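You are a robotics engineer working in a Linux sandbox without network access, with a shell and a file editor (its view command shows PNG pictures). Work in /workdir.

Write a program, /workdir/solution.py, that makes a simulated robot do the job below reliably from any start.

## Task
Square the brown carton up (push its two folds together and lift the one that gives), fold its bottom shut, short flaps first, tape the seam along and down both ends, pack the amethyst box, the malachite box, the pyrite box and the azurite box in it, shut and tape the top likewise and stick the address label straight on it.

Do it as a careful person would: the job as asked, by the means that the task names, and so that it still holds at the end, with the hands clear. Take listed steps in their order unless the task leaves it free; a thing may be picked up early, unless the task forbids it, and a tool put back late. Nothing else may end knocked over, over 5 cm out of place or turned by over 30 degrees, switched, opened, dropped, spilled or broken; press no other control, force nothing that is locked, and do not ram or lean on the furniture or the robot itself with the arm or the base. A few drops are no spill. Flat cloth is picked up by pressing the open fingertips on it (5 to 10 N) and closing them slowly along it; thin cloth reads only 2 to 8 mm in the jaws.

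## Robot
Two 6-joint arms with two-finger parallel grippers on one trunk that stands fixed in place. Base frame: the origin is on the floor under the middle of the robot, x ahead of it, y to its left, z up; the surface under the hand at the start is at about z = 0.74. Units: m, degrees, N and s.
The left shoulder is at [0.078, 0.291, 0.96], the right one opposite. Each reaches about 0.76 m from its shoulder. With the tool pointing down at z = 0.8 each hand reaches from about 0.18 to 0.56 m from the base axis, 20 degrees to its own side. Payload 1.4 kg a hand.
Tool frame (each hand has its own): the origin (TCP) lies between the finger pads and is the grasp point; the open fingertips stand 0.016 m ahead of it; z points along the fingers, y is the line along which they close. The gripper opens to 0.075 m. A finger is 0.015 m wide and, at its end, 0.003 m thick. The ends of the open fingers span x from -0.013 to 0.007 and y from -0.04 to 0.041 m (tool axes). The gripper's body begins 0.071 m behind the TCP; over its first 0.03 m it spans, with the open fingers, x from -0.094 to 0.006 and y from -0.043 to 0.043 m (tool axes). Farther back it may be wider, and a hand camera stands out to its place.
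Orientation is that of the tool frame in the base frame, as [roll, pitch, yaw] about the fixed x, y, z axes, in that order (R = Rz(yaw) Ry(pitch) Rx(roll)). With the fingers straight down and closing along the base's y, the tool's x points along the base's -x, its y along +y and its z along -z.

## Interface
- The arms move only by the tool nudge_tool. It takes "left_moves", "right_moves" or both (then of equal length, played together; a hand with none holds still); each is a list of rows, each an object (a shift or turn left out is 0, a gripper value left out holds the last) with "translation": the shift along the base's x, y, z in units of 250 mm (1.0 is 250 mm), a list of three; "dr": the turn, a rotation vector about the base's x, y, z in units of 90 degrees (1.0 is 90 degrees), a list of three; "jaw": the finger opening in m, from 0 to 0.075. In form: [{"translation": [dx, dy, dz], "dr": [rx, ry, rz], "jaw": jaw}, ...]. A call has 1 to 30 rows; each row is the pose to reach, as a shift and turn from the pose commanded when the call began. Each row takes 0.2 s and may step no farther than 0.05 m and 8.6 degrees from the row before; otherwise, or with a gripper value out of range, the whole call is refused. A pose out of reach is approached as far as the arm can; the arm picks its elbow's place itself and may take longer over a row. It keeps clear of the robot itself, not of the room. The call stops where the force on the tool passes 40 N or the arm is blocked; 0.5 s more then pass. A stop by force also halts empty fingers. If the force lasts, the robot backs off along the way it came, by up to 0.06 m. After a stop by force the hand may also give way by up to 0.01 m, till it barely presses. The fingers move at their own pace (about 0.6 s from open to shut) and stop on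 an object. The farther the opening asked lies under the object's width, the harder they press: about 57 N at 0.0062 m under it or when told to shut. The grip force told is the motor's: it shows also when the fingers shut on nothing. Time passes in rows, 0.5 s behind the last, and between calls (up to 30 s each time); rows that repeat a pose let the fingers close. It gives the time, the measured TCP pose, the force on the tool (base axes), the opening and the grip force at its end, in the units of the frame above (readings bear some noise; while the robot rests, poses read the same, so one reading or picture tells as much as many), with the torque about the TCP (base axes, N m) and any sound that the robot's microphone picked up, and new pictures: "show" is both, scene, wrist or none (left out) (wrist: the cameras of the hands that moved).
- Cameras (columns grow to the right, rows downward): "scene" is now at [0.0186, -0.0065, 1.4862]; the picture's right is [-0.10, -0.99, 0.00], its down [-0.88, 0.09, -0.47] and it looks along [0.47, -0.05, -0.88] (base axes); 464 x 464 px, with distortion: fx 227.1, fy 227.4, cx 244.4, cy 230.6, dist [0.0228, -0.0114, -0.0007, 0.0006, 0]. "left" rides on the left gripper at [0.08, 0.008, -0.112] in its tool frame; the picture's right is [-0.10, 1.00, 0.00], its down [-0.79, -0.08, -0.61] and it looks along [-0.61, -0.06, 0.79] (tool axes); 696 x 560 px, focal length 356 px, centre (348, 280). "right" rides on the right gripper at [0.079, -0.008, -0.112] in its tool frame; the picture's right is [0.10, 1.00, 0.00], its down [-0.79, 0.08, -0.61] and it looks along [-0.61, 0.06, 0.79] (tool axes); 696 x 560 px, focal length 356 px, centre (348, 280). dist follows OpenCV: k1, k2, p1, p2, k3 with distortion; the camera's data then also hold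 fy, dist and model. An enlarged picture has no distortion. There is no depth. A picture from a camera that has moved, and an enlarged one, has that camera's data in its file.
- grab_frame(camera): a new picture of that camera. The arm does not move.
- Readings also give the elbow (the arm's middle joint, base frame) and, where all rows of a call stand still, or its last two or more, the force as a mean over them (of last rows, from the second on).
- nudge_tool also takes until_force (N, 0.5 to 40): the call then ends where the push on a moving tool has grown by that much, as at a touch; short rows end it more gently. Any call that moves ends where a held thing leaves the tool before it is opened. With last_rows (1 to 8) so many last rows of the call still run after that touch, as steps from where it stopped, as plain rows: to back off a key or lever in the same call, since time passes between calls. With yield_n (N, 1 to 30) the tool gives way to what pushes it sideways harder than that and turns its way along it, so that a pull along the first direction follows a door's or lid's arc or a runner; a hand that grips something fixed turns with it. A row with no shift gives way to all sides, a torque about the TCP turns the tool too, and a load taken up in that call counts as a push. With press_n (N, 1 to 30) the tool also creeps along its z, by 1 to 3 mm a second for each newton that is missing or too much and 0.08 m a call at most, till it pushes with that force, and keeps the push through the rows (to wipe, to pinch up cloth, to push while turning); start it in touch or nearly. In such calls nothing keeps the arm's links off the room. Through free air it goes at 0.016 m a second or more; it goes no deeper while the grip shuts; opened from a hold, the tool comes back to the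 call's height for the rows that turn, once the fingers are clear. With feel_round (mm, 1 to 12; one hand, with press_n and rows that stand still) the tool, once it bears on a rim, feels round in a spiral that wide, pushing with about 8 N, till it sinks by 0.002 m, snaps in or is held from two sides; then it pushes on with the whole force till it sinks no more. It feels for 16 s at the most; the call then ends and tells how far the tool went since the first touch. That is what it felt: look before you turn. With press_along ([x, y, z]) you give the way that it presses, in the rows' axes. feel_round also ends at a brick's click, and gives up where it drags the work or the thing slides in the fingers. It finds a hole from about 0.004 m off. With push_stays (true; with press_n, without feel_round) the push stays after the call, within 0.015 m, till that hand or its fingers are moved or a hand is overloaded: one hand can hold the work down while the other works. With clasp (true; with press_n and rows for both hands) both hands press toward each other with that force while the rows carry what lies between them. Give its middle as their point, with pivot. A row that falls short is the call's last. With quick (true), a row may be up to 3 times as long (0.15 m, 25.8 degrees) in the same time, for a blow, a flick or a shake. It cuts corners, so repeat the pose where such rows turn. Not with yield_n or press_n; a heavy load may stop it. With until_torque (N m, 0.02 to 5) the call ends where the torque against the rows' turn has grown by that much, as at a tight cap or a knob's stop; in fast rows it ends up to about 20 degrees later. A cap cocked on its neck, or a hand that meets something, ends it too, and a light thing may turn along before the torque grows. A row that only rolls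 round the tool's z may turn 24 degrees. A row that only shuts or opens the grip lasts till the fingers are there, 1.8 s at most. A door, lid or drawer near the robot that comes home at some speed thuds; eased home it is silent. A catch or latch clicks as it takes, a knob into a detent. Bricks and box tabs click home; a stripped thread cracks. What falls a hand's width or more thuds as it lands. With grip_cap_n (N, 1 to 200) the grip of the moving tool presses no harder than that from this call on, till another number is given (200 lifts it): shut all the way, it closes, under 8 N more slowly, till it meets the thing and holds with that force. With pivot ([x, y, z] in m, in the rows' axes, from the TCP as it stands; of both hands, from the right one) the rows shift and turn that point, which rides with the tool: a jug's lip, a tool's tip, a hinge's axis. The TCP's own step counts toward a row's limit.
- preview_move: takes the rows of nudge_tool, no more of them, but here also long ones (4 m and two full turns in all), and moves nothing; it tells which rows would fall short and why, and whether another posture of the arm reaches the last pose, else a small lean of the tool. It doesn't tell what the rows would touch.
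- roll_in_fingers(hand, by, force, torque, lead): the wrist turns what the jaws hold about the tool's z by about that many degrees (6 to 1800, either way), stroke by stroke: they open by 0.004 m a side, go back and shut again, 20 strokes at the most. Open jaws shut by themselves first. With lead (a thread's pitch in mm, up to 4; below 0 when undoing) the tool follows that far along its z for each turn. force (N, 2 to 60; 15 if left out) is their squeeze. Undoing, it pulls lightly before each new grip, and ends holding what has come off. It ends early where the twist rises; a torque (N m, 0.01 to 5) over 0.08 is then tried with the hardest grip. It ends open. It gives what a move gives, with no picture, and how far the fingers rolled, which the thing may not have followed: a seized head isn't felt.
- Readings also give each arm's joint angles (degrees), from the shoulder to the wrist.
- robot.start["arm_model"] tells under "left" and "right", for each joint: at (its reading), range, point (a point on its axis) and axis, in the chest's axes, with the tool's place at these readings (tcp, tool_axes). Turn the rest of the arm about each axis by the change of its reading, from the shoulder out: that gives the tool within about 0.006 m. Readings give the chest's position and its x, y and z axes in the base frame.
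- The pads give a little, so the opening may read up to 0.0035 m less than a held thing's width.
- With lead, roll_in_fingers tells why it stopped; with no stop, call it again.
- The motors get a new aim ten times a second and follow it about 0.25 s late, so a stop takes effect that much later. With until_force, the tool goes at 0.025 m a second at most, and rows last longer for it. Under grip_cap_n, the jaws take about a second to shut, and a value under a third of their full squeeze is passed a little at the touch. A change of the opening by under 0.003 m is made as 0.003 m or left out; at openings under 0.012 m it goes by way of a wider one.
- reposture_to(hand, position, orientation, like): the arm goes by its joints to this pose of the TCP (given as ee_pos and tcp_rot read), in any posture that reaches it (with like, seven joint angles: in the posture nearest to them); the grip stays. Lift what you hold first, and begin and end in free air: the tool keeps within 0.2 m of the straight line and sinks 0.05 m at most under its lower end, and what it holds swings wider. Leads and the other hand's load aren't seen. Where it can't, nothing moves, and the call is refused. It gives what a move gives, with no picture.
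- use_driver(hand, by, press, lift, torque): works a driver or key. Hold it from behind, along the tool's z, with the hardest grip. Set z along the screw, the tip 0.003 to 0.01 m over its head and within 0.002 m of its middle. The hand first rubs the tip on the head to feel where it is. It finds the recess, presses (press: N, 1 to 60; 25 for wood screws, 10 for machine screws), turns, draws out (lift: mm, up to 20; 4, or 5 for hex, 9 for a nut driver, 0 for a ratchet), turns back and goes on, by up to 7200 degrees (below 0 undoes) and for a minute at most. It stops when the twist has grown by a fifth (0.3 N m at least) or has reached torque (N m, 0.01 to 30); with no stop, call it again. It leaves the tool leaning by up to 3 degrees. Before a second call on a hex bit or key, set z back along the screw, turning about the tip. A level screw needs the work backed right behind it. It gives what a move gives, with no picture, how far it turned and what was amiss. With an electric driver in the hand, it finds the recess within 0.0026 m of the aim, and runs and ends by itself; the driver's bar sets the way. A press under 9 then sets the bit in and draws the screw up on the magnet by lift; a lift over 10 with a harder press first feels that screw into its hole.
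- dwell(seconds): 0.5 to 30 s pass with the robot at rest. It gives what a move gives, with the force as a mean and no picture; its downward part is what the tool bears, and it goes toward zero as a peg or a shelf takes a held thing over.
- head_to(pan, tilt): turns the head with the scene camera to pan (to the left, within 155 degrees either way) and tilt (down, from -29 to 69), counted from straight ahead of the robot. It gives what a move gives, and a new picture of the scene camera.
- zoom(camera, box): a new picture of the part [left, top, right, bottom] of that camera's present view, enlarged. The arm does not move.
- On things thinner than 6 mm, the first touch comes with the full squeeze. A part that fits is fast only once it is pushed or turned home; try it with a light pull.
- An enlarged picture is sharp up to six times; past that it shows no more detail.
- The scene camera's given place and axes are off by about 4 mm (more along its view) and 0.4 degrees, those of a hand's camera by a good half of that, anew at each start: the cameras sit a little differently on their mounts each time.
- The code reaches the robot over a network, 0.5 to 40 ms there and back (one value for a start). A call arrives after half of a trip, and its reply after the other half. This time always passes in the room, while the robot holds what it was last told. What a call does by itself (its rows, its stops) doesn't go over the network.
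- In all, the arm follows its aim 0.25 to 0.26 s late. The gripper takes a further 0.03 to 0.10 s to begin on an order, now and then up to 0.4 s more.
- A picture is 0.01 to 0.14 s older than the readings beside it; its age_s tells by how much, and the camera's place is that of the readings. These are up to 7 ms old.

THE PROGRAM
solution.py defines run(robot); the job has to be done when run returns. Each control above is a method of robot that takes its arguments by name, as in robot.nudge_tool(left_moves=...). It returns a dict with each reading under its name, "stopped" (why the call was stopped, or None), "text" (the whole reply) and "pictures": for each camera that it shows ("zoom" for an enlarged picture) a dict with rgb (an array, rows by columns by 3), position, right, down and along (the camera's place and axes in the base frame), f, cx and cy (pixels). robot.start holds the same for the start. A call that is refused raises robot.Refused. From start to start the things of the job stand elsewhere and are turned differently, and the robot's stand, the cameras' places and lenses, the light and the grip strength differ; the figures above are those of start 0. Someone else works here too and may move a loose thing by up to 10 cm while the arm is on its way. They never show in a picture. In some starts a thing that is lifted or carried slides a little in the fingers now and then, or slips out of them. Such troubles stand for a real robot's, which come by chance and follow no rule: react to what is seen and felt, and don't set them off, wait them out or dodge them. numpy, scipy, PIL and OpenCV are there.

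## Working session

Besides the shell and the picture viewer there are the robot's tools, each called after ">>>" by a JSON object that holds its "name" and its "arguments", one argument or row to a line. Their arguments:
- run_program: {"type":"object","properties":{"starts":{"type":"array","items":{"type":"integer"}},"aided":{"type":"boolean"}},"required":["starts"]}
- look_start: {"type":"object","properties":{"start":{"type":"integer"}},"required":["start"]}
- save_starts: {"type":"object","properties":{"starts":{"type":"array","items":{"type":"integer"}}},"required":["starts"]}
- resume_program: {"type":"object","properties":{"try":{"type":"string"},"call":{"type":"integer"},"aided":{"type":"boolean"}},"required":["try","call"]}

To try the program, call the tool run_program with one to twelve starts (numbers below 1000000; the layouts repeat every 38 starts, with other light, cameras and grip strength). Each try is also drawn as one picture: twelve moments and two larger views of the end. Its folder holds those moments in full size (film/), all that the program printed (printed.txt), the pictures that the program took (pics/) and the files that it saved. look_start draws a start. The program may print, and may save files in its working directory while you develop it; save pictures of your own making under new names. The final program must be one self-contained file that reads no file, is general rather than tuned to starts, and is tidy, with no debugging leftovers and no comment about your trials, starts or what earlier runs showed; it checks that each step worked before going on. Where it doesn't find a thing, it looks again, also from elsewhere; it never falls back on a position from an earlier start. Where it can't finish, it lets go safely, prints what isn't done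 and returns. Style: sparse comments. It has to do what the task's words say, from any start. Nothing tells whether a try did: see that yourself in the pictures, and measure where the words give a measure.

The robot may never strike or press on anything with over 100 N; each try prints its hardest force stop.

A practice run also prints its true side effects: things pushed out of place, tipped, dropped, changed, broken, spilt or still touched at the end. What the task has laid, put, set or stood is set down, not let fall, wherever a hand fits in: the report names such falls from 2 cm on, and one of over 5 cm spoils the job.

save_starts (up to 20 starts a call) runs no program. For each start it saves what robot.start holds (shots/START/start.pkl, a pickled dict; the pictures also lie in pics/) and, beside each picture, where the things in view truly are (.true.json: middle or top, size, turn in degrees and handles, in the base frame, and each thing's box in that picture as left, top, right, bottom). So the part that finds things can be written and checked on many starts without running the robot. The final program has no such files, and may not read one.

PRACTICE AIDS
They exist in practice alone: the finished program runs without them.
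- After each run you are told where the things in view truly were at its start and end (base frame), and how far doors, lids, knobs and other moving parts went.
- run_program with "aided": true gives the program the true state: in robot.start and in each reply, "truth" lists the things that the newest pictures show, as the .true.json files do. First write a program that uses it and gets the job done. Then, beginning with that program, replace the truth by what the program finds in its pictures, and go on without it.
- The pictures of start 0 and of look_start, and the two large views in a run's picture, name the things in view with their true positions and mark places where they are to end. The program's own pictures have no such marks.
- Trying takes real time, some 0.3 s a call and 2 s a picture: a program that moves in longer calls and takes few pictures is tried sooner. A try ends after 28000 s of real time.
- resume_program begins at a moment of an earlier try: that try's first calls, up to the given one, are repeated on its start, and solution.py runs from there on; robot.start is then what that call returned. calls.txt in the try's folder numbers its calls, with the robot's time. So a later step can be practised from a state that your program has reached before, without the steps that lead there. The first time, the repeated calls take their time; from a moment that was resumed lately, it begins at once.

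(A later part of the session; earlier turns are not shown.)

```bash
cd /workdir && cat src/c_things.py src/d_eye.py
```

```text
# ------------------------------------------------------------------ things

LENGTH, WIDTH, WALL, FLAP, CARD = 0.213, 0.143, 0.096, 0.07, 0.004
BOX = vec(0.062, 0.046, 0.034)
LABEL, LABEL_Z = vec(0.114, 0.076, 0.001), 0.815
GUN_Z = 0.769
ROLL, ROLLER, HANDLE = vec(0.037, 0.0075, 0), vec(0.142, -0.051, 0), vec(-0.093, -0.017, 0)
ROLLER_RADIUS = 0.0115
NEAR, RIGHT, FAR, LEFT = range(4)
UNFOLDED, TUCKED, AJAR, SHUT = (0, 0, 0, 0), (0, 98, 0, 98), (45, 98, 45, 98), (90, 90, 90, 90)


@dataclass(frozen=True, eq=False)
class Thing:
    """Something that lies on the table; parts() are cuboids about its middle, x along its yaw."""
    centre: np.ndarray
    yaw: float

    @property
    def ahead(self):
        return heading(self.yaw)

    @property
    def right(self):
        return heading(self.yaw - 90)

    def place(self, local):
        return self.centre + np.asarray(local) @ rot(UP, self.yaw).T

    def blocks(self):
        return [(self.place(c), half, rot(UP, self.yaw) @ R) for c, half, R in self.bulk()]

    def bulk(self):
        return self.parts()

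    def marks(self):
        return []

    def differs(self, other, shift, turn):
        return apart(self.centre, other.centre) > shift or abs(wrap(self.yaw - other.yaw)) > turn


def rectangle(x, y, z):
    corners = [vec(x, y, z), vec(-x, y, z), vec(-x, -y, z), vec(x, -y, z)]
    return list(zip(corners, corners[1:] + corners[:1]))


def circle(centre, radius):
    points = [centre + heading(a) * radius for a in range(0, 361, 15)]
    return list(zip(points, points[1:]))


class Box(Thing):
    def parts(self):
        return [block(UP * (TABLE + BOX[2] / 2), BOX, 0)]

    def marks(self):
        return rectangle(0.026, 0.0145, TABLE + BOX[2])


class Label(Thing):
    """The label on its feeder; it overhangs at its back end."""

    def parts(self):
        return [block(UP * LABEL_Z, LABEL, 0)]

    def bulk(self):
        return self.parts() + [block((0.026, 0, TABLE + 0.0375), (0.118, 0.12, 0.075), 0)]


class Gun(Thing):
    def parts(self):
        return [block(HANDLE + UP * GUN_Z, (0.12, 0.022, 0.026), 0)]

    def marks(self):
        return circle(ROLL + UP * 0.794, 0.055) + circle(ROLL + UP * 0.795, 0.036)

    def bulk(self):
        roll = [block(ROLL + UP * GUN_Z, (0.112, 0.047, 0.058), a) for a in (0, 45, 90, 135)]
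        return self.parts() + roll + [block((0.125, -0.025, GUN_Z), (0.08, 0.08, 0.058), 0)]


@dataclass(frozen=True, eq=False)
class Carton(Thing):
    """Flat or lying, its open ends point along its yaw; standing, its long walls face that way.

    turned: its bottom is the far or lower end. skew: how far it is out of square. flaps: the angles of the upper ones.
    """
    stance: str = 'flat'
    turned: bool = False
    skew: float = 0.0
    flaps: tuple = UNFOLDED

    @property
    def hinge(self):
        return {'bottom up': 0.907, 'upright': 0.839}[self.stance]

    @property
    def middle(self):
        return level(self.centre, TABLE + (CARD + WIDTH * cos(self.skew)) / 2 if self.stance == 'lying' else self.hinge - 0.0485)

    def at(self, right=0.0, ahead=0.0, up=0.0):
        """A point counted from the middle between the hinges of the upper long flaps."""
        return self.place((ahead, -right, self.hinge + up))

    def parts(self):
        if self.stance == 'flat':
            return [block(UP * (TABLE + 0.0055), (WALL + 2 * FLAP, 0.353, 0.011), 0)]
        axis, across = (EX, -UP) if self.stance == 'lying' else (UP, EX)
        across = (across * cos(self.skew) + EY * sin(self.skew)) * WIDTH / 2
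        corners = [UP * self.middle[2] + across * a + EY * b * LENGTH / 2 for a, b in ((-1, 1), (-1, -1), (1, -1), (1, 1))]
        return tube(corners, axis, self.flaps, SHUT if self.stance == 'upright' else UNFOLDED)

    def marks(self):
        if self.stance != 'flat':
            return []
        y, z = -0.035 if self.turned else 0.035, TABLE + 0.011
        return [(vec(x * 0.05, y + d, z), vec(x * 0.114, y + d, z)) for x in (1, -1) for d in (0.003, -0.003)]

    def bulk(self):
        corners = np.array([c + R @ (half * s) for c, half, R in self.parts() for s in CORNERS])
        low, high = corners.min(axis=0), corners.max(axis=0)
        return [block((low + high) / 2, high - low, 0)]


CORNERS = np.array(list(itertools.product((1.0, -1.0), repeat=3)))


def tube(corners, axis, upper, lower):
    """The four walls between these corners, each followed by its two flaps at the given angles."""
    parts = []
    for k in range(4):
        p, q = corners[k], corners[(k + 1) % 4]
        along, middle, half = unit(q - p), (p + q) / 2, np.linalg.norm(q - p) / 2
        inward = np.cross(axis, along)
        inward = inward * np.sign(inward @ (np.mean(corners, axis=0) - middle))
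        reach = 0.0485 if k % 2 == 0 else 0.0445
        parts.append((middle, vec(half, CARD / 2, WALL / 2), np.column_stack([along, inward, axis])))
        for out, angle in ((axis, upper[k]), (-axis, lower[k])):
            way = out * cos(angle) + inward * sin(angle)
            parts.append((middle + out * reach + way * FLAP / 2, vec(half - 0.003, CARD / 2, FLAP / 2),
                          np.column_stack([along, np.cross(way, along), way])))
    return parts


# ------------------------------------------------------------------ vision

SAG = 0.012


class Picture:
    """An undistorted picture; shade holds balls (middles, radii) that may hide things in it."""

    def __init__(self, data, shade=None):
        self.eye = vec(*data['position'])
        self.axes = np.array([data['right'], data['down'], data['along']], float)
        self.f, self.cx, self.cy = data['f'], data['cx'], data['cy']
        self.rgb = data['rgb'].astype(np.float32)
        self.shade = shade
        self.slopes = {}
        log = np.log(cv2.GaussianBlur(self.rgb, (0, 0), 0.8) + 4)
        red, yellow, light = log[..., 0] - log[..., 1], log[..., 1] - log[..., 2], log[..., 1]
        wood = (red > 0.04) & (red < 0.4) & (yellow > 0.17) & (yellow < 0.62) & (light > 3.8)
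        wood = wood if wood.mean() > 0.02 else light > 0
        # Wood and card set the white balance: grey things come out at 0, 0.
        self.red = red - np.median(red[wood]) + 0.19
        self.yellow = yellow - np.median(yellow[wood]) + 0.35
        self.light = light - np.median(light[wood])

    def pixel(self, P):
        d = (np.asarray(P) - self.eye) @ self.axes.T
        z = np.maximum(d[..., 2], 1e-3)
        return np.stack([self.cx + self.f * d[..., 0] / z, self.cy + self.f * d[..., 1] / z], axis=-1)

    def point(self, pixels, z):
        pixels = np.asarray(pixels, float)
        u, v = (pixels[..., 0] - self.cx) / self.f, (pixels[..., 1] - self.cy) / self.f
        ray = np.stack([u, v, np.ones_like(u)], axis=-1) @ self.axes
        return self.eye + ray * ((z - self.eye[2]) / np.minimum(ray[..., 2], -1e-3))[..., None]

    def scale(self, P):
        return self.f / max((np.asarray(P) - self.eye) @ self.axes[2], 0.05)

    def sample(self, image, P):
        uv = self.pixel(P).astype(np.float32)
        flat = uv.reshape(-1, uv.shape[-2], 2)
        out = np.concatenate([cv2.remap(image, flat[i:i + 30000], None, cv2.INTER_LINEAR) for i in range(0, len(flat), 30000)])
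        return out.reshape(uv.shape[:-1] + image.shape[2:])

    def shows(self, P, parts=()):
        """Which points are inside the picture and hidden neither by the arms nor by these cuboids."""
        uv = self.pixel(P)
        seen = (uv > 3).all(axis=1) & (uv < np.array(self.rgb.shape[1::-1]) - 4).all(axis=1)
        sight = self.eye - P
        if self.shade is not None:
            middles, radii = self.shade
            d = middles[None] - P[:, None]
            t = np.clip(np.einsum('nmk,nk->nm', d, sight) / (sight ** 2).sum(axis=1)[:, None], 0, 1)
            seen &= (np.linalg.norm(d - t[..., None] * sight[:, None], axis=2) > radii).all(axis=1)
        for centre, half, R in parts:
            start, way, half = (P - centre) @ R, sight @ R + 1e-12, np.maximum(half - 0.0004, 1e-5)
            t0, t1 = (-half - start) / way, (half - start) / way
            seen &= np.maximum(np.minimum(t0, t1).max(axis=1), 0) >= np.maximum(t0, t1).min(axis=1)
        return seen

    def edges(self, blur):
        """The colour structure tensor, scaled so that a step of any width reads as its height."""
        blur = round(max(blur, 0.7) * 2) / 2
        if blur not in self.slopes:
            tones = np.dstack([self.light, 0.8 * self.yellow, 2.5 * (self.red - 0.45 * self.yellow)]).astype(np.float32)
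            tones = cv2.GaussianBlur(tones, (0, 0), blur) * np.float32(2.5 * np.hypot(blur, 1.1))
            gy, gx = np.gradient(tones, axis=(0, 1))
            self.slopes[blur] = np.dstack([(gx * gx).sum(axis=2), (gx * gy).sum(axis=2), (gy * gy).sum(axis=2)])
        return self.slopes[blur]

    def mask(self, colour):
        r, y, light = self.red, self.yellow, self.light
        return {'amethyst': lambda: (y < -0.16) & (r > 0.06),
                'azurite': lambda: (y < -0.2) & (r < -0.08) & (r < -0.25 * y - 0.16),
                'malachite': lambda: (r < -0.18) & (y > 0.06),
                'pyrite': lambda: (y > 0.52) & (r < 0.3 * y),
                'red': lambda: (r > 0.5) & (y < 0.4 * r),
                'white': lambda: (np.hypot(r, y) < 0.15) & (light > -0.15)}[colour]()


def blobs(mask, least):
    contours = cv2.findContours(mask.astype(np.uint8), cv2.RETR_EXTERNAL, cv2.CHAIN_APPROX_NONE)[0]
    return [c[:, 0] for c in contours if len(c) >= least]


def footprint(pic, outline, z):
    """Middle, yaw, length and width of the least rectangle round an outline that lies at this height."""
    (x, y), (a, b), yaw = cv2.minAreaRect(pic.point(outline, z)[:, :2].astype(np.float32) * 1000)
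    return vec(x, y, 0) / 1000, wrap(yaw + 90 * (b > a), 180), max(a, b) / 1000, min(a, b) / 1000


def cuboid_edges(centre, half, R):
    corners = centre + (CORNERS * half) @ R.T
    return [(corners[i], corners[j]) for i, j in itertools.combinations(range(8), 2)
            if np.abs(CORNERS[i] - CORNERS[j]).sum() == 2 and np.linalg.norm(corners[i] - corners[j]) > 0.006]


def dots(lines, pitch):
    """Points along the lines, and the direction at each."""
    points, ways = [], []
    for p, q in lines:
        n = max(1, round(np.linalg.norm(q - p) / pitch))
        points.append(p + np.outer((np.arange(n) + 0.5) / n, q - p))
        ways.append(np.tile(unit(q - p), (n, 1)))
    return np.vstack(points), np.vstack(ways)


def outline(pic, thing, pitch, chosen=slice(None)):
    """Dots on those edges of a thing that the picture can show, in the thing's own axes."""
    parts = thing.parts()
    points, ways = dots([e for part in parts[chosen] for e in cuboid_edges(*part)] + thing.marks(), pitch)
    seen = pic.shows(thing.place(points), [(thing.place(c), half, rot(UP, thing.yaw) @ R) for c, half, R in parts])
    return points[seen], ways[seen]


def evidence(pic, P, ways, blur, shifts):
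    """For each shift, how well (0 to 1) the picture has edges along the ways at the points."""
    along = pic.pixel(P + ways * 0.002) - pic.pixel(P)
    tx, ty = (along / np.linalg.norm(along, axis=1, keepdims=True)).T
    J = pic.sample(pic.edges(blur * pic.scale(P.mean(axis=0))), P[None] + shifts[:, None])
    across = J[..., 0] * ty * ty - 2 * J[..., 1] * tx * ty + J[..., 2] * tx * tx
    step = np.sqrt(np.maximum(across - 2 * (J[..., 0] + J[..., 2] - across), 0))
    return (step / (step + 0.1)).mean(axis=1)


def fit(pic, thing, reach=0.012, swing=6.0, rise=0.0):
    """Shifts and turns a thing till its edges match the picture; gives it with its score."""
    size = max(np.linalg.norm(half[:2]) for _, half, _ in thing.bulk())
    score = 0.0
    for step in (size / 30, size / 80, size / 250):
        points, ways = outline(pic, thing, size / 12)
        if len(points) < 12:
            return thing, 0.0
        turn = np.degrees(step / size) * 1.3
        line, lift, yaws = (np.arange(-np.ceil(a / b), np.ceil(a / b) + 0.5) * b
                            for a, b in ((reach, step), (rise, step * 2), (swing, turn)))
        shifts = np.stack(np.meshgrid(line, line, lift), axis=-1).reshape(-1, 3)
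        scores = np.array([evidence(pic, thing.centre + points @ rot(UP, thing.yaw + a).T,
                                    ways @ rot(UP, thing.yaw + a).T, step * 0.7, shifts) for a in yaws])
        i, j = np.unravel_index(scores.argmax(), scores.shape)
        thing, score = replace(thing, centre=thing.centre + shifts[j], yaw=thing.yaw + yaws[i]), scores[i, j]
        reach, swing, rise = step * 1.2, turn * 1.2, rise and step * 2
    return thing, score


def best_fit(tries, least):
    thing, score = max(tries, key=lambda t: t[1], default=(None, 0))
    return thing if score >= least else None


def on_table(P):
    return 0.12 < P[0] < 0.8 and -0.8 < P[1] < 0.62


def find_table_edge(pic, behind):
    """How far ahead the table begins: the first change of tone all across, coming from `behind`."""
    xs, ys = np.arange(behind, 0.15, -0.003), np.linspace(-0.24, 0.3, 45)
    tones, steps = np.dstack([pic.light, pic.yellow, 2 * pic.red]).astype(np.float32), []
    for slope in (-0.02, 0, 0.02):
        tone = pic.sample(tones, np.stack(np.broadcast_arrays(xs[:, None] + ys * slope, ys, TABLE), axis=-1))
        change = [np.median(part, axis=1) for part in np.split(tone[4:] - tone[:-4], 3, axis=1)]
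        steps.append(np.linalg.norm(change, axis=2).min(axis=0))
    return next((x - 0.01 for x, step in zip(xs, np.max(steps, axis=0)) if step > 0.12), xs[-1])


def find_flat(pics):
    """The flat carton, by the two dark slots between its upper flaps."""
    tries = []
    for pic in pics:
        size = int(0.011 * pic.scale((0.4, -0.15, TABLE))) | 1
        dark = cv2.morphologyEx(pic.light, cv2.MORPH_BLACKHAT, np.ones((size, size), np.uint8))
        for slot in blobs((dark > 0.3) & (pic.yellow > 0.15), 30):
            middle, yaw, length, width = footprint(pic, slot, TABLE + 0.011)
            if 0.04 < length < 0.085 and width < 0.012 and on_table(middle):
                for end, turned in itertools.product((1, -1), (False, True)):
                    centre = middle - rot(UP, yaw) @ vec(0.082 * end, -0.035 if turned else 0.035, 0)
                    tries.append(fit(pic, Carton(centre, yaw, 'flat', turned), 0.012, 4))
    return best_fit(tries, 0.4)


def shows_box(pic, name, box, blocks=()):
    """Whether the lid has its colour there, as far as it can be seen."""
    lid = box.place(dots(rectangle(0.028, 0.019, TABLE + BOX[2]), 0.008)[0])
    seen = lid[pic.shows(lid, blocks)]
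    return len(seen) <= 8 or pic.sample(cv2.dilate(pic.mask(name).astype(np.float32), np.ones((7, 7))), seen).mean() > 0.6


def find_box(pics, name):
    tries = []
    for pic in pics:
        lid = cv2.morphologyEx(pic.mask(name).astype(np.uint8), cv2.MORPH_CLOSE, np.ones((5, 5), np.uint8))
        for blob in blobs(lid, 60):
            middle, yaw, length, width = footprint(pic, blob, TABLE + BOX[2] - 0.004)
            if 0.045 < length < 0.095 and 0.03 < width < 0.075 and on_table(middle):
                tries += [fit(pic, Box(middle, yaw + a), 0.009, 14) for a in ((0, 90) if length < width * 1.15 else (0,))]
    return best_fit(tries, 0.45)


def find_label(pics, z=LABEL_Z):
    tries = []
    for pic in pics:
        size = int(0.018 * pic.scale((0.55, 0.15, LABEL_Z))) | 1
        kernel = cv2.getStructuringElement(cv2.MORPH_ELLIPSE, (size, size))
        paper = np.zeros(pic.light.shape, np.uint8)
        cv2.fillPoly(paper, blobs(pic.mask('white'), 60), 1)
        for blob in blobs(cv2.morphologyEx(paper, cv2.MORPH_OPEN, kernel), 60):
            middle, yaw, length, width = footprint(pic, blob, z)
            if abs(length - LABEL[0]) < 0.02 and abs(width - LABEL[1]) < 0.03 and on_table(middle):
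                tries.append(fit(pic, Label(level(middle, z - LABEL_Z), yaw), 0.012, 6))
    return best_fit(tries, 0.5)


def find_gun(pics):
    """The tape gun, by its red hub and its red handle."""
    handle = dots(rectangle(0.05, 0.005, GUN_Z + 0.008), 0.01)[0] + HANDLE
    tries = []
    for pic in pics:
        red = cv2.morphologyEx(pic.mask('red').astype(np.float32), cv2.MORPH_OPEN, np.ones((7, 7), np.uint8))
        for blob in blobs(red, 60):
            hub, _, length, width = footprint(pic, blob, 0.795)
            if 0.055 < width and length < 0.09 and on_table(hub):
                guns = [Gun(hub - rot(UP, yaw) @ ROLL, yaw) for yaw in range(-180, 180, 2)]
                covers = [pic.sample(red, gun.place(handle)).mean() for gun in guns]
                if max(covers) > 0.7:
                    tries.append(fit(pic, guns[np.argmax(covers)], 0.006, 7))
    return best_fit(tries, 0.3)


def find_tip(pic, P, R):
    """The tip of the dark, closed fingers that are thought to end at P."""
    size = int(0.003 * pic.scale(P)) | 1
    grey = (pic.light < -0.1) & (np.abs(pic.yellow) < 0.19) & (np.abs(pic.red) < 0.12)
    dark = cv2.morphologyEx(grey.astype(np.uint8), cv2.MORPH_OPEN, np.ones((size, size), np.uint8))
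    way = unit(pic.pixel(P + R[:, 2] * 0.01) - pic.pixel(P))
    fingers = max(blobs(dark, 60), default=None,
                  key=lambda blob: cv2.pointPolygonTest(blob, tuple(pic.pixel(P - R[:, 2] * 0.06).astype(np.float32)), True))
    if fingers is None:
        return None
    fingers = fingers[np.linalg.norm(fingers - pic.pixel(P), axis=1) < 0.04 * pic.scale(P)]
    end = fingers[fingers @ way > np.max(fingers @ way, initial=-1e9) - 0.003 * pic.scale(P)]
    seen = pic.point(end.mean(axis=0), P[2] - SAG) if len(end) else None
    return seen if seen is not None and apart(seen, P) < 0.03 else None


def find_roller(pic, P):
    """The black end of the gun's roller, which is thought to be at P."""
    size = int(0.004 * pic.scale(P)) | 1
    black = (pic.light < -0.8) & (np.abs(pic.yellow) < 0.22) & (np.abs(pic.red) < 0.2)
    black = cv2.morphologyEx(black.astype(np.uint8), cv2.MORPH_OPEN, np.ones((size, size), np.uint8))
    spots = [pic.point(cv2.minEnclosingCircle(blob)[0], P[2]) for blob in blobs(black, 12)
             if cv2.minEnclosingCircle(blob)[1] < 0.018 * pic.scale(P)]
    seen = min(spots, key=lambda spot: apart(spot, P), default=None)
    return seen if seen is not None and apart(seen, P) < 0.06 else None


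def roughness(pic, grain):
    """High (up to 1) on the corrugated edges of card."""
    fine = np.abs(pic.light - cv2.GaussianBlur(pic.light, (0, 0), grain))
    return cv2.GaussianBlur(fine / (fine + 0.15), (0, 0), 0.8 * grain)


def flap_stands(pic, carton, k):
    """Whether the corrugated edge of an upper flap shows where it would if that stood up."""
    rough, scores = roughness(pic, 2), []
    for angle in range(-12, 22 if k in (NEAR, FAR) else 40, 2):
        middle, half, R = replace(carton, flaps=(angle,) * 4).parts()[3 * k + 1]
        rim = carton.place(middle + R[:, 2] * half[2] + np.outer(np.linspace(-0.9, 0.9, 21), R[:, 0] * half[0]))
        scores.append(np.median(pic.sample(rough, rim)))
    print('   rim', k, round(float(max(scores)), 2))
    return max(scores) > 0.38


def lies_inside(pic, carton, name):
    """Whether the box's colour shows over the floor of the open carton."""
    grid = np.stack(np.meshgrid(np.arange(-0.068, 0.069, 0.003), np.arange(-0.1, 0.101, 0.003), TABLE + 0.042), axis=-1)
    floor = replace(carton, centre=level(carton.centre)).place(grid.reshape(-1, 3))
    return pic.sample(pic.mask(name).astype(np.float32), floor[pic.shows(floor)]).sum() > 12


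def held_label_yaw(pic, P, yaw):
    """The yaw of the label that is held at P and should point this way, by the edge in the fingers."""
    paper = cv2.morphologyEx(pic.mask('white').astype(np.uint8), cv2.MORPH_OPEN, np.ones((3, 3), np.uint8))
    for blob in sorted(blobs(paper, 100), key=cv2.contourArea, reverse=True):
        x, y, _ = ((pic.point(blob, P[2] - SAG) - P) @ rot(UP, yaw)).T
        a, b = np.argmax(y - 2 * x), np.argmax(-y - 2 * x)
        if abs(y[a] - y[b] - LABEL[1]) < 0.015 and abs(x[a] + x[b] + 0.03) < 0.06 and abs(y[a] + y[b]) < 0.09:
            return yaw + np.degrees(np.arctan2(x[b] - x[a], y[a] - y[b]))
    return None


def fit_rim(pic, carton):
    """Shifts and turns the open carton till the corrugated edges of its flaps match a close picture."""
    rough = roughness(pic, 3)
    points = dots(rectangle(WIDTH / 2, LENGTH / 2, carton.hinge + FLAP - 0.002), 0.008)[0]
    points = points[pic.shows(carton.place(points))]
    if len(points) < 25:
        return carton, 0.0
    for step, count in ((0.003, 7), (0.001, 3)):
        line, yaws = np.arange(-count, count + 1) * step, carton.yaw + np.arange(-4, 5) * step * 600
        shifts = np.stack(np.meshgrid(line, line, np.arange(-3, 4) * step * 1.5), axis=-1).reshape(-1, 3)
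        scores = np.array([pic.sample(rough, carton.centre + points @ rot(UP, a).T + shifts[:, None]).mean(axis=1) for a in yaws])
        i, j = np.unravel_index(scores.argmax(), scores.shape)
        carton = replace(carton, centre=carton.centre + shifts[j], yaw=yaws[i])
    return carton, scores[i, j]


def seam_is_taped(pic, carton, places):
    """Whether the seam is more orange than the card beside it at all these places."""
    def tone(right, lines):
        return np.median(pic.sample(pic.red + pic.yellow, np.array([carton.at(right, ahead, 0.002) for ahead in lines])))
    print('   seam', *[round(float(tone(right, np.linspace(-0.012, 0.012, 8)) - tone(right, (-0.05, -0.04, 0.04, 0.05))), 2) for right in places])
    return all(tone(right, np.linspace(-0.012, 0.012, 8)) > tone(right, (-0.05, -0.04, 0.04, 0.05)) + 0.12 for right in places)


def wall_is_taped(pic, carton):
    """Whether the tape runs well down the right end wall, from where the picture shows its upper edge."""
    depths, lines = np.arange(-0.03, 0.1, 0.002), np.arange(-0.06, 0.061, 0.004)
    wall = np.array([[carton.at(LENGTH / 2 + 0.002, ahead, -depth) for ahead in lines] for depth in depths])
    tone, light = pic.sample(pic.red + pic.yellow, wall), pic.sample(pic.light, wall)
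    middle = max(range(9, 22), key=lambda i: tone[15:45, i - 5:i + 6].sum())
    beside = [middle - 9, middle - 8, middle + 8, middle + 9]
    edge = 2 + np.abs(light[3:29, beside] - light[1:27, beside]).sum(axis=1).argmax()
    taped = np.median(tone[:, middle - 3:middle + 4], axis=1) > np.median(tone[edge + 4:edge + 25, beside]) + 0.15
    print('   wall', round(lines[middle], 3), round(depths[edge], 3), ''.join('#' if t else '.' for t in taped[edge:]))
    run = max(re.finditer('1+|$', ''.join(map(str, taped.astype(int)))), key=lambda found: len(found[0]))
    return run.start() <= edge + 9 and run.end() > max(edge, run.start()) + 20


def fit_carton(pic, guess, wide):
    ranges = ((0.004, 3), (0.025, 12), (0.11, 45))[:2 + wide]
    carton, score = max((fit(pic, guess, reach, swing) for reach, swing in ranges), key=lambda t: t[1])
    if guess.stance != 'upright' and guess.flaps[NEAR] < 30:
        for skews, reach, swing in ((np.arange(-24, 25, 8), 0.008, 8), (np.arange(-3, 4, 3), 0.003, 2)):
            carton, score = max((fit(pic, replace(carton, skew=carton.skew + a), reach, swing) for a in skews), key=lambda t: t[1])
    return replace(carton, yaw=wrap(carton.yaw, 180)), score
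```

```bash
cd /workdir && cat src/e_job.py src/g_flaps.py
```

```text
# --------------------------------------------------------------------- job

BOXES = ('amethyst', 'malachite', 'pyrite', 'azurite')
HEAD = (-10, 58)


class Job:
    """What is known of the things, and the ways to look at them."""

    def __init__(self, robot):
        self.robot, self.bot = robot, Bot(robot)
        self.camera = self.carton = self.label = self.gun = self.gun_home = self.gun_grip = self.spot = None
        self.boxes, self.packed, self.held_box = {}, [], None
        self.others, self.label_state, self.label_side = [], 'on its feeder', 0
        self.table_from = 0.0
        self.attempt = 0

    def blocks(self, *but):
        things = [self.carton, self.label, self.gun, *self.boxes.values()]
        return [k for thing in things if thing is not None and thing not in but for k in thing.blocks()]

    def travel(self, goal, *but, pace=0.04):
        self.bot.travel(goal, self.blocks(*but), pace)

    def park(self, *hands):
        self.travel({h: (*links(h, PARK)[4:], None) for h in hands or HANDS})

    def turn_head(self, pan, tilt):
        self.camera = Picture(self.bot.note(self.robot.head_to(pan=pan, tilt=tilt))['pictures']['scene'])

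    def shade(self):
        middles, radii = [], []
        for h in HANDS:
            pose = self.bot.read(h)
            shoulder, elbow = links(h, joints(h, *pose)[0])[:2]
            hand = self.bot.balls(h, pose)
            middles += [hand[0], np.linspace(shoulder, elbow, 7), np.linspace(elbow, hand[0][-7], 4)]
            radii += [hand[1] + 0.005, np.full(7, 0.062), np.linspace(0.075, 0.045, 4)]
        return np.vstack(middles), np.concatenate(radii)

    def look(self, P, span):
        """An enlarged picture by the head's camera of so many metres round a point."""
        half = int(np.clip(self.camera.scale(P) * span / 2, 39, 230))
        u, v = (int(np.clip(c, half, 464 - half)) for c in self.camera.pixel(P))
        reply = self.bot.note(self.robot.zoom(camera='scene', box=[u - half, v - half, u + half, v + half]))
        return Picture(reply['pictures']['zoom'], self.shade())

    def look_from(self, hand):
        data = dict(self.bot.note(self.robot.grab_frame(camera=hand))['pictures'][hand])
        data['position'] = vec(*data['position']) - self.bot.offset[hand]
        fingers = np.vstack([hand_balls(self.bot.width(hand))[7:], *self.bot.load[hand]])
        p, R = self.bot.read(hand)
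        return Picture(data, (p - self.bot.offset[hand] + fingers[:, :3] @ R.T, fingers[:, 3]))

    def search(self, finders):
        """Runs each finder on views of the table till it has its thing; then from other poses of the head."""
        found = {}
        for head in (HEAD, (15, 52), (-35, 52)):
            if head != HEAD:
                self.turn_head(*head)
            views = ((0.46, 0.22), (0.45, -0.15), (0.47, -0.5)) if head == HEAD else ((0.3, 0.35), (0.6, 0.2), (0.6, -0.3), (0.3, -0.3))
            pics = [self.look((x, y, TABLE), 0.6) for x, y in views]
            for name, finder in finders.items():
                found[name] = found.get(name) or finder(pics)
            if all(found.values()):
                break
        if head != HEAD:
            self.turn_head(*HEAD)
        missing = [name for name, thing in found.items() if thing is None]
        if missing:
            raise Trouble('not found: ' + ', '.join(missing))
        return found

    def find(self, name, finder, last, span):
        """Looks for a thing where it was, then with the arms out of the way, then all over the table."""
        thing = finder([self.look(level(last.centre, 0.77), span)])
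        if thing is None:
            self.park()
            thing = finder([self.look(level(last.centre, 0.77), span + 0.2)]) or self.search({name: finder})[name]
        return thing

    def see_carton(self, *others, **state):
        """Finds the carton as it should be, or else as one of the other guesses; gives the picture."""
        guess = replace(self.carton, **state)
        pic = self.look(level(guess.centre, 0.85), 0.42)
        carton, score = fit_carton(pic, guess, False)
        if score < (0.5 if others else 0.4):
            wide = self.look(level(guess.centre, 0.85), 0.56)
            other, better = max((fit_carton(wide, each, True) for each in (guess, *others)), key=lambda t: t[1])
            if better > score + 0.03 * (other.stance == carton.stance and not carton.differs(other, 0.01, 5)):
                pic, carton, score = wide, other, better
        if score < 0.33:
            raise Trouble('the carton is not as expected')
        self.carton, self.others = carton, []
        return pic

    def expect(self, carton, *others):
        self.carton, self.others = carton, [self.carton, *others]

    def recognise(self):
        """Finds the carton after a step that may have gone otherwise."""
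        if self.carton.flaps[NEAR] > 0 and self.carton.stance != 'lying':
            self.others += [replace(self.carton, flaps=flaps) for flaps in (AJAR, SHUT) if flaps != self.carton.flaps]
        self.see_carton(*self.others)

    def boxes_stay(self):
        """Whether the boxes on the table still lie where they did, as far as they can be seen."""
        if not self.boxes:
            return True
        pic = self.look(level(np.mean([box.centre for box in self.boxes.values()], axis=0), 0.77), 0.6)
        return all(shows_box(pic, name, box, self.carton.blocks() + self.label.blocks()) for name, box in self.boxes.items())

    def look_round(self):
        """With the arms out of the way, finds all that lies on the table."""
        self.park()
        if self.carton is not None and self.carton.stance == 'upright' and self.carton.flaps == UNFOLDED:
            pic = self.see_carton()
            self.packed += [name for name in BOXES if name not in self.packed and lies_inside(pic, self.carton, name)]
        finders = {name: lambda pics, name=name: find_box(pics, name) for name in BOXES if name not in self.packed}
        found = self.search({**finders, 'tape gun': find_gun, **({'label': find_label} if self.label_state == 'on its feeder' else {})})
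        self.boxes = {name: found[name] for name in finders}
        self.gun, self.label = found['tape gun'], found.get('label', self.label)
        if self.carton is None:
            self.carton = self.search({'carton': find_flat})['carton']
        if self.carton.stance == 'flat':
            self.carton = self.find('carton', find_flat, self.carton, 0.6)

    def hover(self, goal, height):
        """Brings the hands over a goal that depends on the carton, and looks till both agree."""
        for _ in range(3):
            before = self.carton
            self.travel({h: raised(pose, height) for h, pose in goal().items()})
            self.bot.settle(*goal())
            self.see_carton()
            if not before.differs(self.carton, 0.02, 10):
                return
        raise Trouble('the carton does not stay put')


def survey(job):
    job.bot.travel({h: (*links(h, PARK)[4:], None) for h in HANDS}, [block((0.55, 0, TABLE), (0.7, 1.4, 0.2), 0)])
    job.turn_head(*HEAD)
    job.look_round()
    job.gun_home, job.label_side = job.gun, -1 if job.carton.turned else 1
    nearest = min(thing.centre[0] for thing in (job.carton, *job.boxes.values()))
    job.table_from = find_table_edge(job.look((0.28, 0.03, TABLE), 0.65), min(nearest - 0.01, 0.38))
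    job.spot = work_spot(job)


def calibrate(job):
    """Shows the fingertips to the head's camera, which tells how its view lies to each arm's readings."""
    bot, offsets = job.bot, {h: [] for h in HANDS}
    for x, y in ((0.0, 0.05), (0.03, 0.09), (-0.02, 0.07), (0.04, 0.04)):
        job.travel({h: bot.pose(h, job.spot + vec(x, y * s - 0.03, 0.815), down(0, 0, -35 * s), 0) for h, s in SIDE.items()})
        bot.settle(*HANDS)
        pic = job.look((bot.point('left') + bot.point('right')) / 2, 0.3)
        for h in HANDS:
            seen = find_tip(pic, bot.point(h), bot.read(h)[1])
            if seen is not None:
                offsets[h].append(level(bot.point(h) - seen))
        if all(len(found) >= 2 for found in offsets.values()):
            break
    if not all(offsets.values()):
        raise Trouble('the fingertips are not to be seen')
    bot.offset = {h: bot.offset[h] + np.median(found, axis=0) for h, found in offsets.items()}


def distance(P, thing):
    return gap(level(P, TABLE + 0.006)[None], 0, [(c, half + UP, R) for c, half, R in thing.blocks()])


def work_spot(job):
    """Where the carton can stand and turn, within reach of both arms and with few boxes in the way."""
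    def cost(P):
        return (sum(distance(P, box) < 0.15 for box in job.boxes.values()) + 5 * abs(P[0] - 0.37) + 2 * abs(P[1] + 0.07)
                + 100 * max(0, apart(P, (0.06, 0.3)) - 0.52) + 300 * max(0, job.table_from + 0.085 - P[0])
                + 300 * max(0, 0.16 - distance(P, job.label)) + 100 * max(0, 0.15 - distance(P, job.gun)))
    return min((vec(x, y, 0) for x in np.arange(0.34, 0.475, 0.01) for y in np.arange(-0.17, 0.005, 0.01)), key=cost)


# ------------------------------------------------------------------- flaps

def short_flaps(bot, carton, angle, force):
    """The inner fingertip of each open hand on its short flap."""
    goal, reach = {}, np.interp(angle, (30, 80), (0.056, 0.046))
    for h in HANDS:
        s = SIDE[h]
        inward = carton.right * s
        way, push = inward * sin(angle) + UP * cos(angle), inward * cos(angle) - UP * sin(angle)
        R = down(carton.yaw, 14, -s * np.interp(angle, (30, 110), (24, 4)))
        goal[h] = bot.pose(h, carton.at(-s * LENGTH / 2, -0.022, -0.004) + way * reach - push * 0.006, R, 0.075,
                           vec(-0.003, -s * 0.039, 0.013), push * force)
    return goal


def fold_short_flaps(job):
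    """Folds both in and nips each to its wall for a while, which sets the crease so far that they stay down."""
    bot = job.bot
    straighten(job)
    job.hover(lambda: short_flaps(bot, job.carton, -25, 0), 0.03)
    carton = job.carton
    job.expect(replace(carton, flaps=TUCKED))

    def nip(depth, jaw, force):
        return {h: bot.pose(h, carton.at(-SIDE[h] * 0.102, -0.022, -depth), down(carton.yaw, 14, -4 * SIDE[h]), jaw, force=-UP * force)
                for h in HANDS}
    bot.go(short_flaps(bot, carton, -20, 0))
    bot.settle(*HANDS)
    bot.go(*[short_flaps(bot, carton, a, f) for a, f in ((-5, 0), (5, 2), (20, 3.5), (40, 4), (60, 4.5), (80, 4.5), (100, 4), (125, 4))], step=0.01)
    for jaw in (0.055, 0.03, 0.014):
        bot.go(nip(0.036, jaw, 2), hold=2, grip_cap_n=12)
    bot.wait(12)
    bot.go(nip(0.03, 0.075, 1), hold=3)
    bot.go(*[short_flaps(bot, carton, a, 0) for a in (110, 90, 70)], step=0.008)
    bot.go({h: bot.shifted(h, UP * 0.06) for h in HANDS})
    job.park()
    pic = job.see_carton()
    if any(flap_stands(pic, job.carton, k) for k in (LEFT, RIGHT)):
        raise Trouble('a short flap is not down')


@dataclass(frozen=True)
class Pinch:
    """A hand's hold on the side edge of a long flap: near is 1 for the near flap, -1 for the far one.

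    slant: how steeply the fingers come down along the upright flap. flip: which of them is inside.
    """
    hand: str
    near: int
    slant: float
    flip: int

    def pose(self, bot, carton, angle, back=0.0, jaw=None, lead=0.0):
        """lead rolls the hand farther than the flap."""
        s, inward = SIDE[self.hand], carton.ahead * self.near
        way, led = (inward * sin(a) + UP * cos(a) for a in (angle, angle + lead))
        R = frame(carton.right * s * cos(self.slant) - led * sin(self.slant), np.cross(led, carton.right) * self.flip)
        return bot.pose(self.hand, carton.at(-s * 0.084, -self.near * WIDTH / 2) + way * 0.05 - R[:, 2] * back, R, jaw)

    def margin(self, bot, carton, blocks):
        poses = [self.pose(bot, carton, angle, back, 0.04, lead) for angle, back, lead in ((0, 0.05, 10), (0, 0, 10), (45, 0.05, 0), (78, 0, 8))]
        reach = min(room(self.hand, pose) for pose in poses)
        return reach if reach < 0 else min(reach, 1000 * min(gap(*bot.balls(self.hand, pose), blocks) for pose in poses))


def best_pinches(job, carton):
    """A pinch for each hand, and the least margin of the two."""
    blocks, plans = job.blocks(job.carton) + [TABLE_TOP], []
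    for near in (1, -1):
        rated = [max(((pinch.margin(job.bot, carton, blocks) - pinch.slant / 30, pinch) for pinch in
                      (Pinch(h, near * s, slant, flip) for slant in range(0, 51, 5) for flip in (1, -1))), key=lambda r: r[0])
                 for h, s in SIDE.items()]
        plans.append((min(margin for margin, _ in rated), [pinch for _, pinch in rated]))
    return max(plans, key=lambda plan: plan[0])


def fold_long_flaps(job):
    """Rolls them in with the wrists and holds them, which leaves them half shut."""
    bot = job.bot
    margin, pinches = best_pinches(job, job.carton)
    if margin < 4:
        straighten(job, max(range(-20, 21, 5), key=lambda yaw: best_pinches(job, replace(job.carton, centre=job.spot, yaw=yaw))[0]), 3)
        margin, pinches = best_pinches(job, job.carton)
    print('   pinch', round(margin, 1), [(p.near, p.slant, p.flip) for p in pinches])

    def standing(pic):
        return [pinch for pinch in pinches if flap_stands(pic, job.carton, NEAR if pinch.near > 0 else FAR)]

    def goal(*where, **how):
        return {pinch.hand: pinch.pose(bot, job.carton, *where, **how) for pinch in pinches}
    pinches = standing(job.see_carton()) if job.attempt else pinches
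    if pinches:
        job.hover(lambda: goal(0, 0.05, 0.04, 10), 0)
        bot.go(goal(0, 0.035, lead=10))
        bot.settle(*goal(0))
        bot.go(goal(0, lead=10), step=0.01)
        bot.settle(*goal(0))
        job.expect(replace(job.carton, flaps=AJAR))
        bot.go(goal(0, jaw=0.0015, lead=10), hold=6, grip_cap_n=200)
        for angle in (10, 30, 50, 65, 78):
            bot.go(goal(angle - 5, lead=8), goal(angle, lead=8), step=0.008, turn=4)
        bot.wait(15)
        bot.go(goal(65), goal(55), goal(45), step=0.008, turn=4)
        bot.go(goal(45, jaw=0.02), hold=3)
        bot.go(goal(45, 0.05), step=0.012)
        job.park()
    if standing(job.see_carton(flaps=AJAR)):
        raise Trouble('a long flap still stands up')
```

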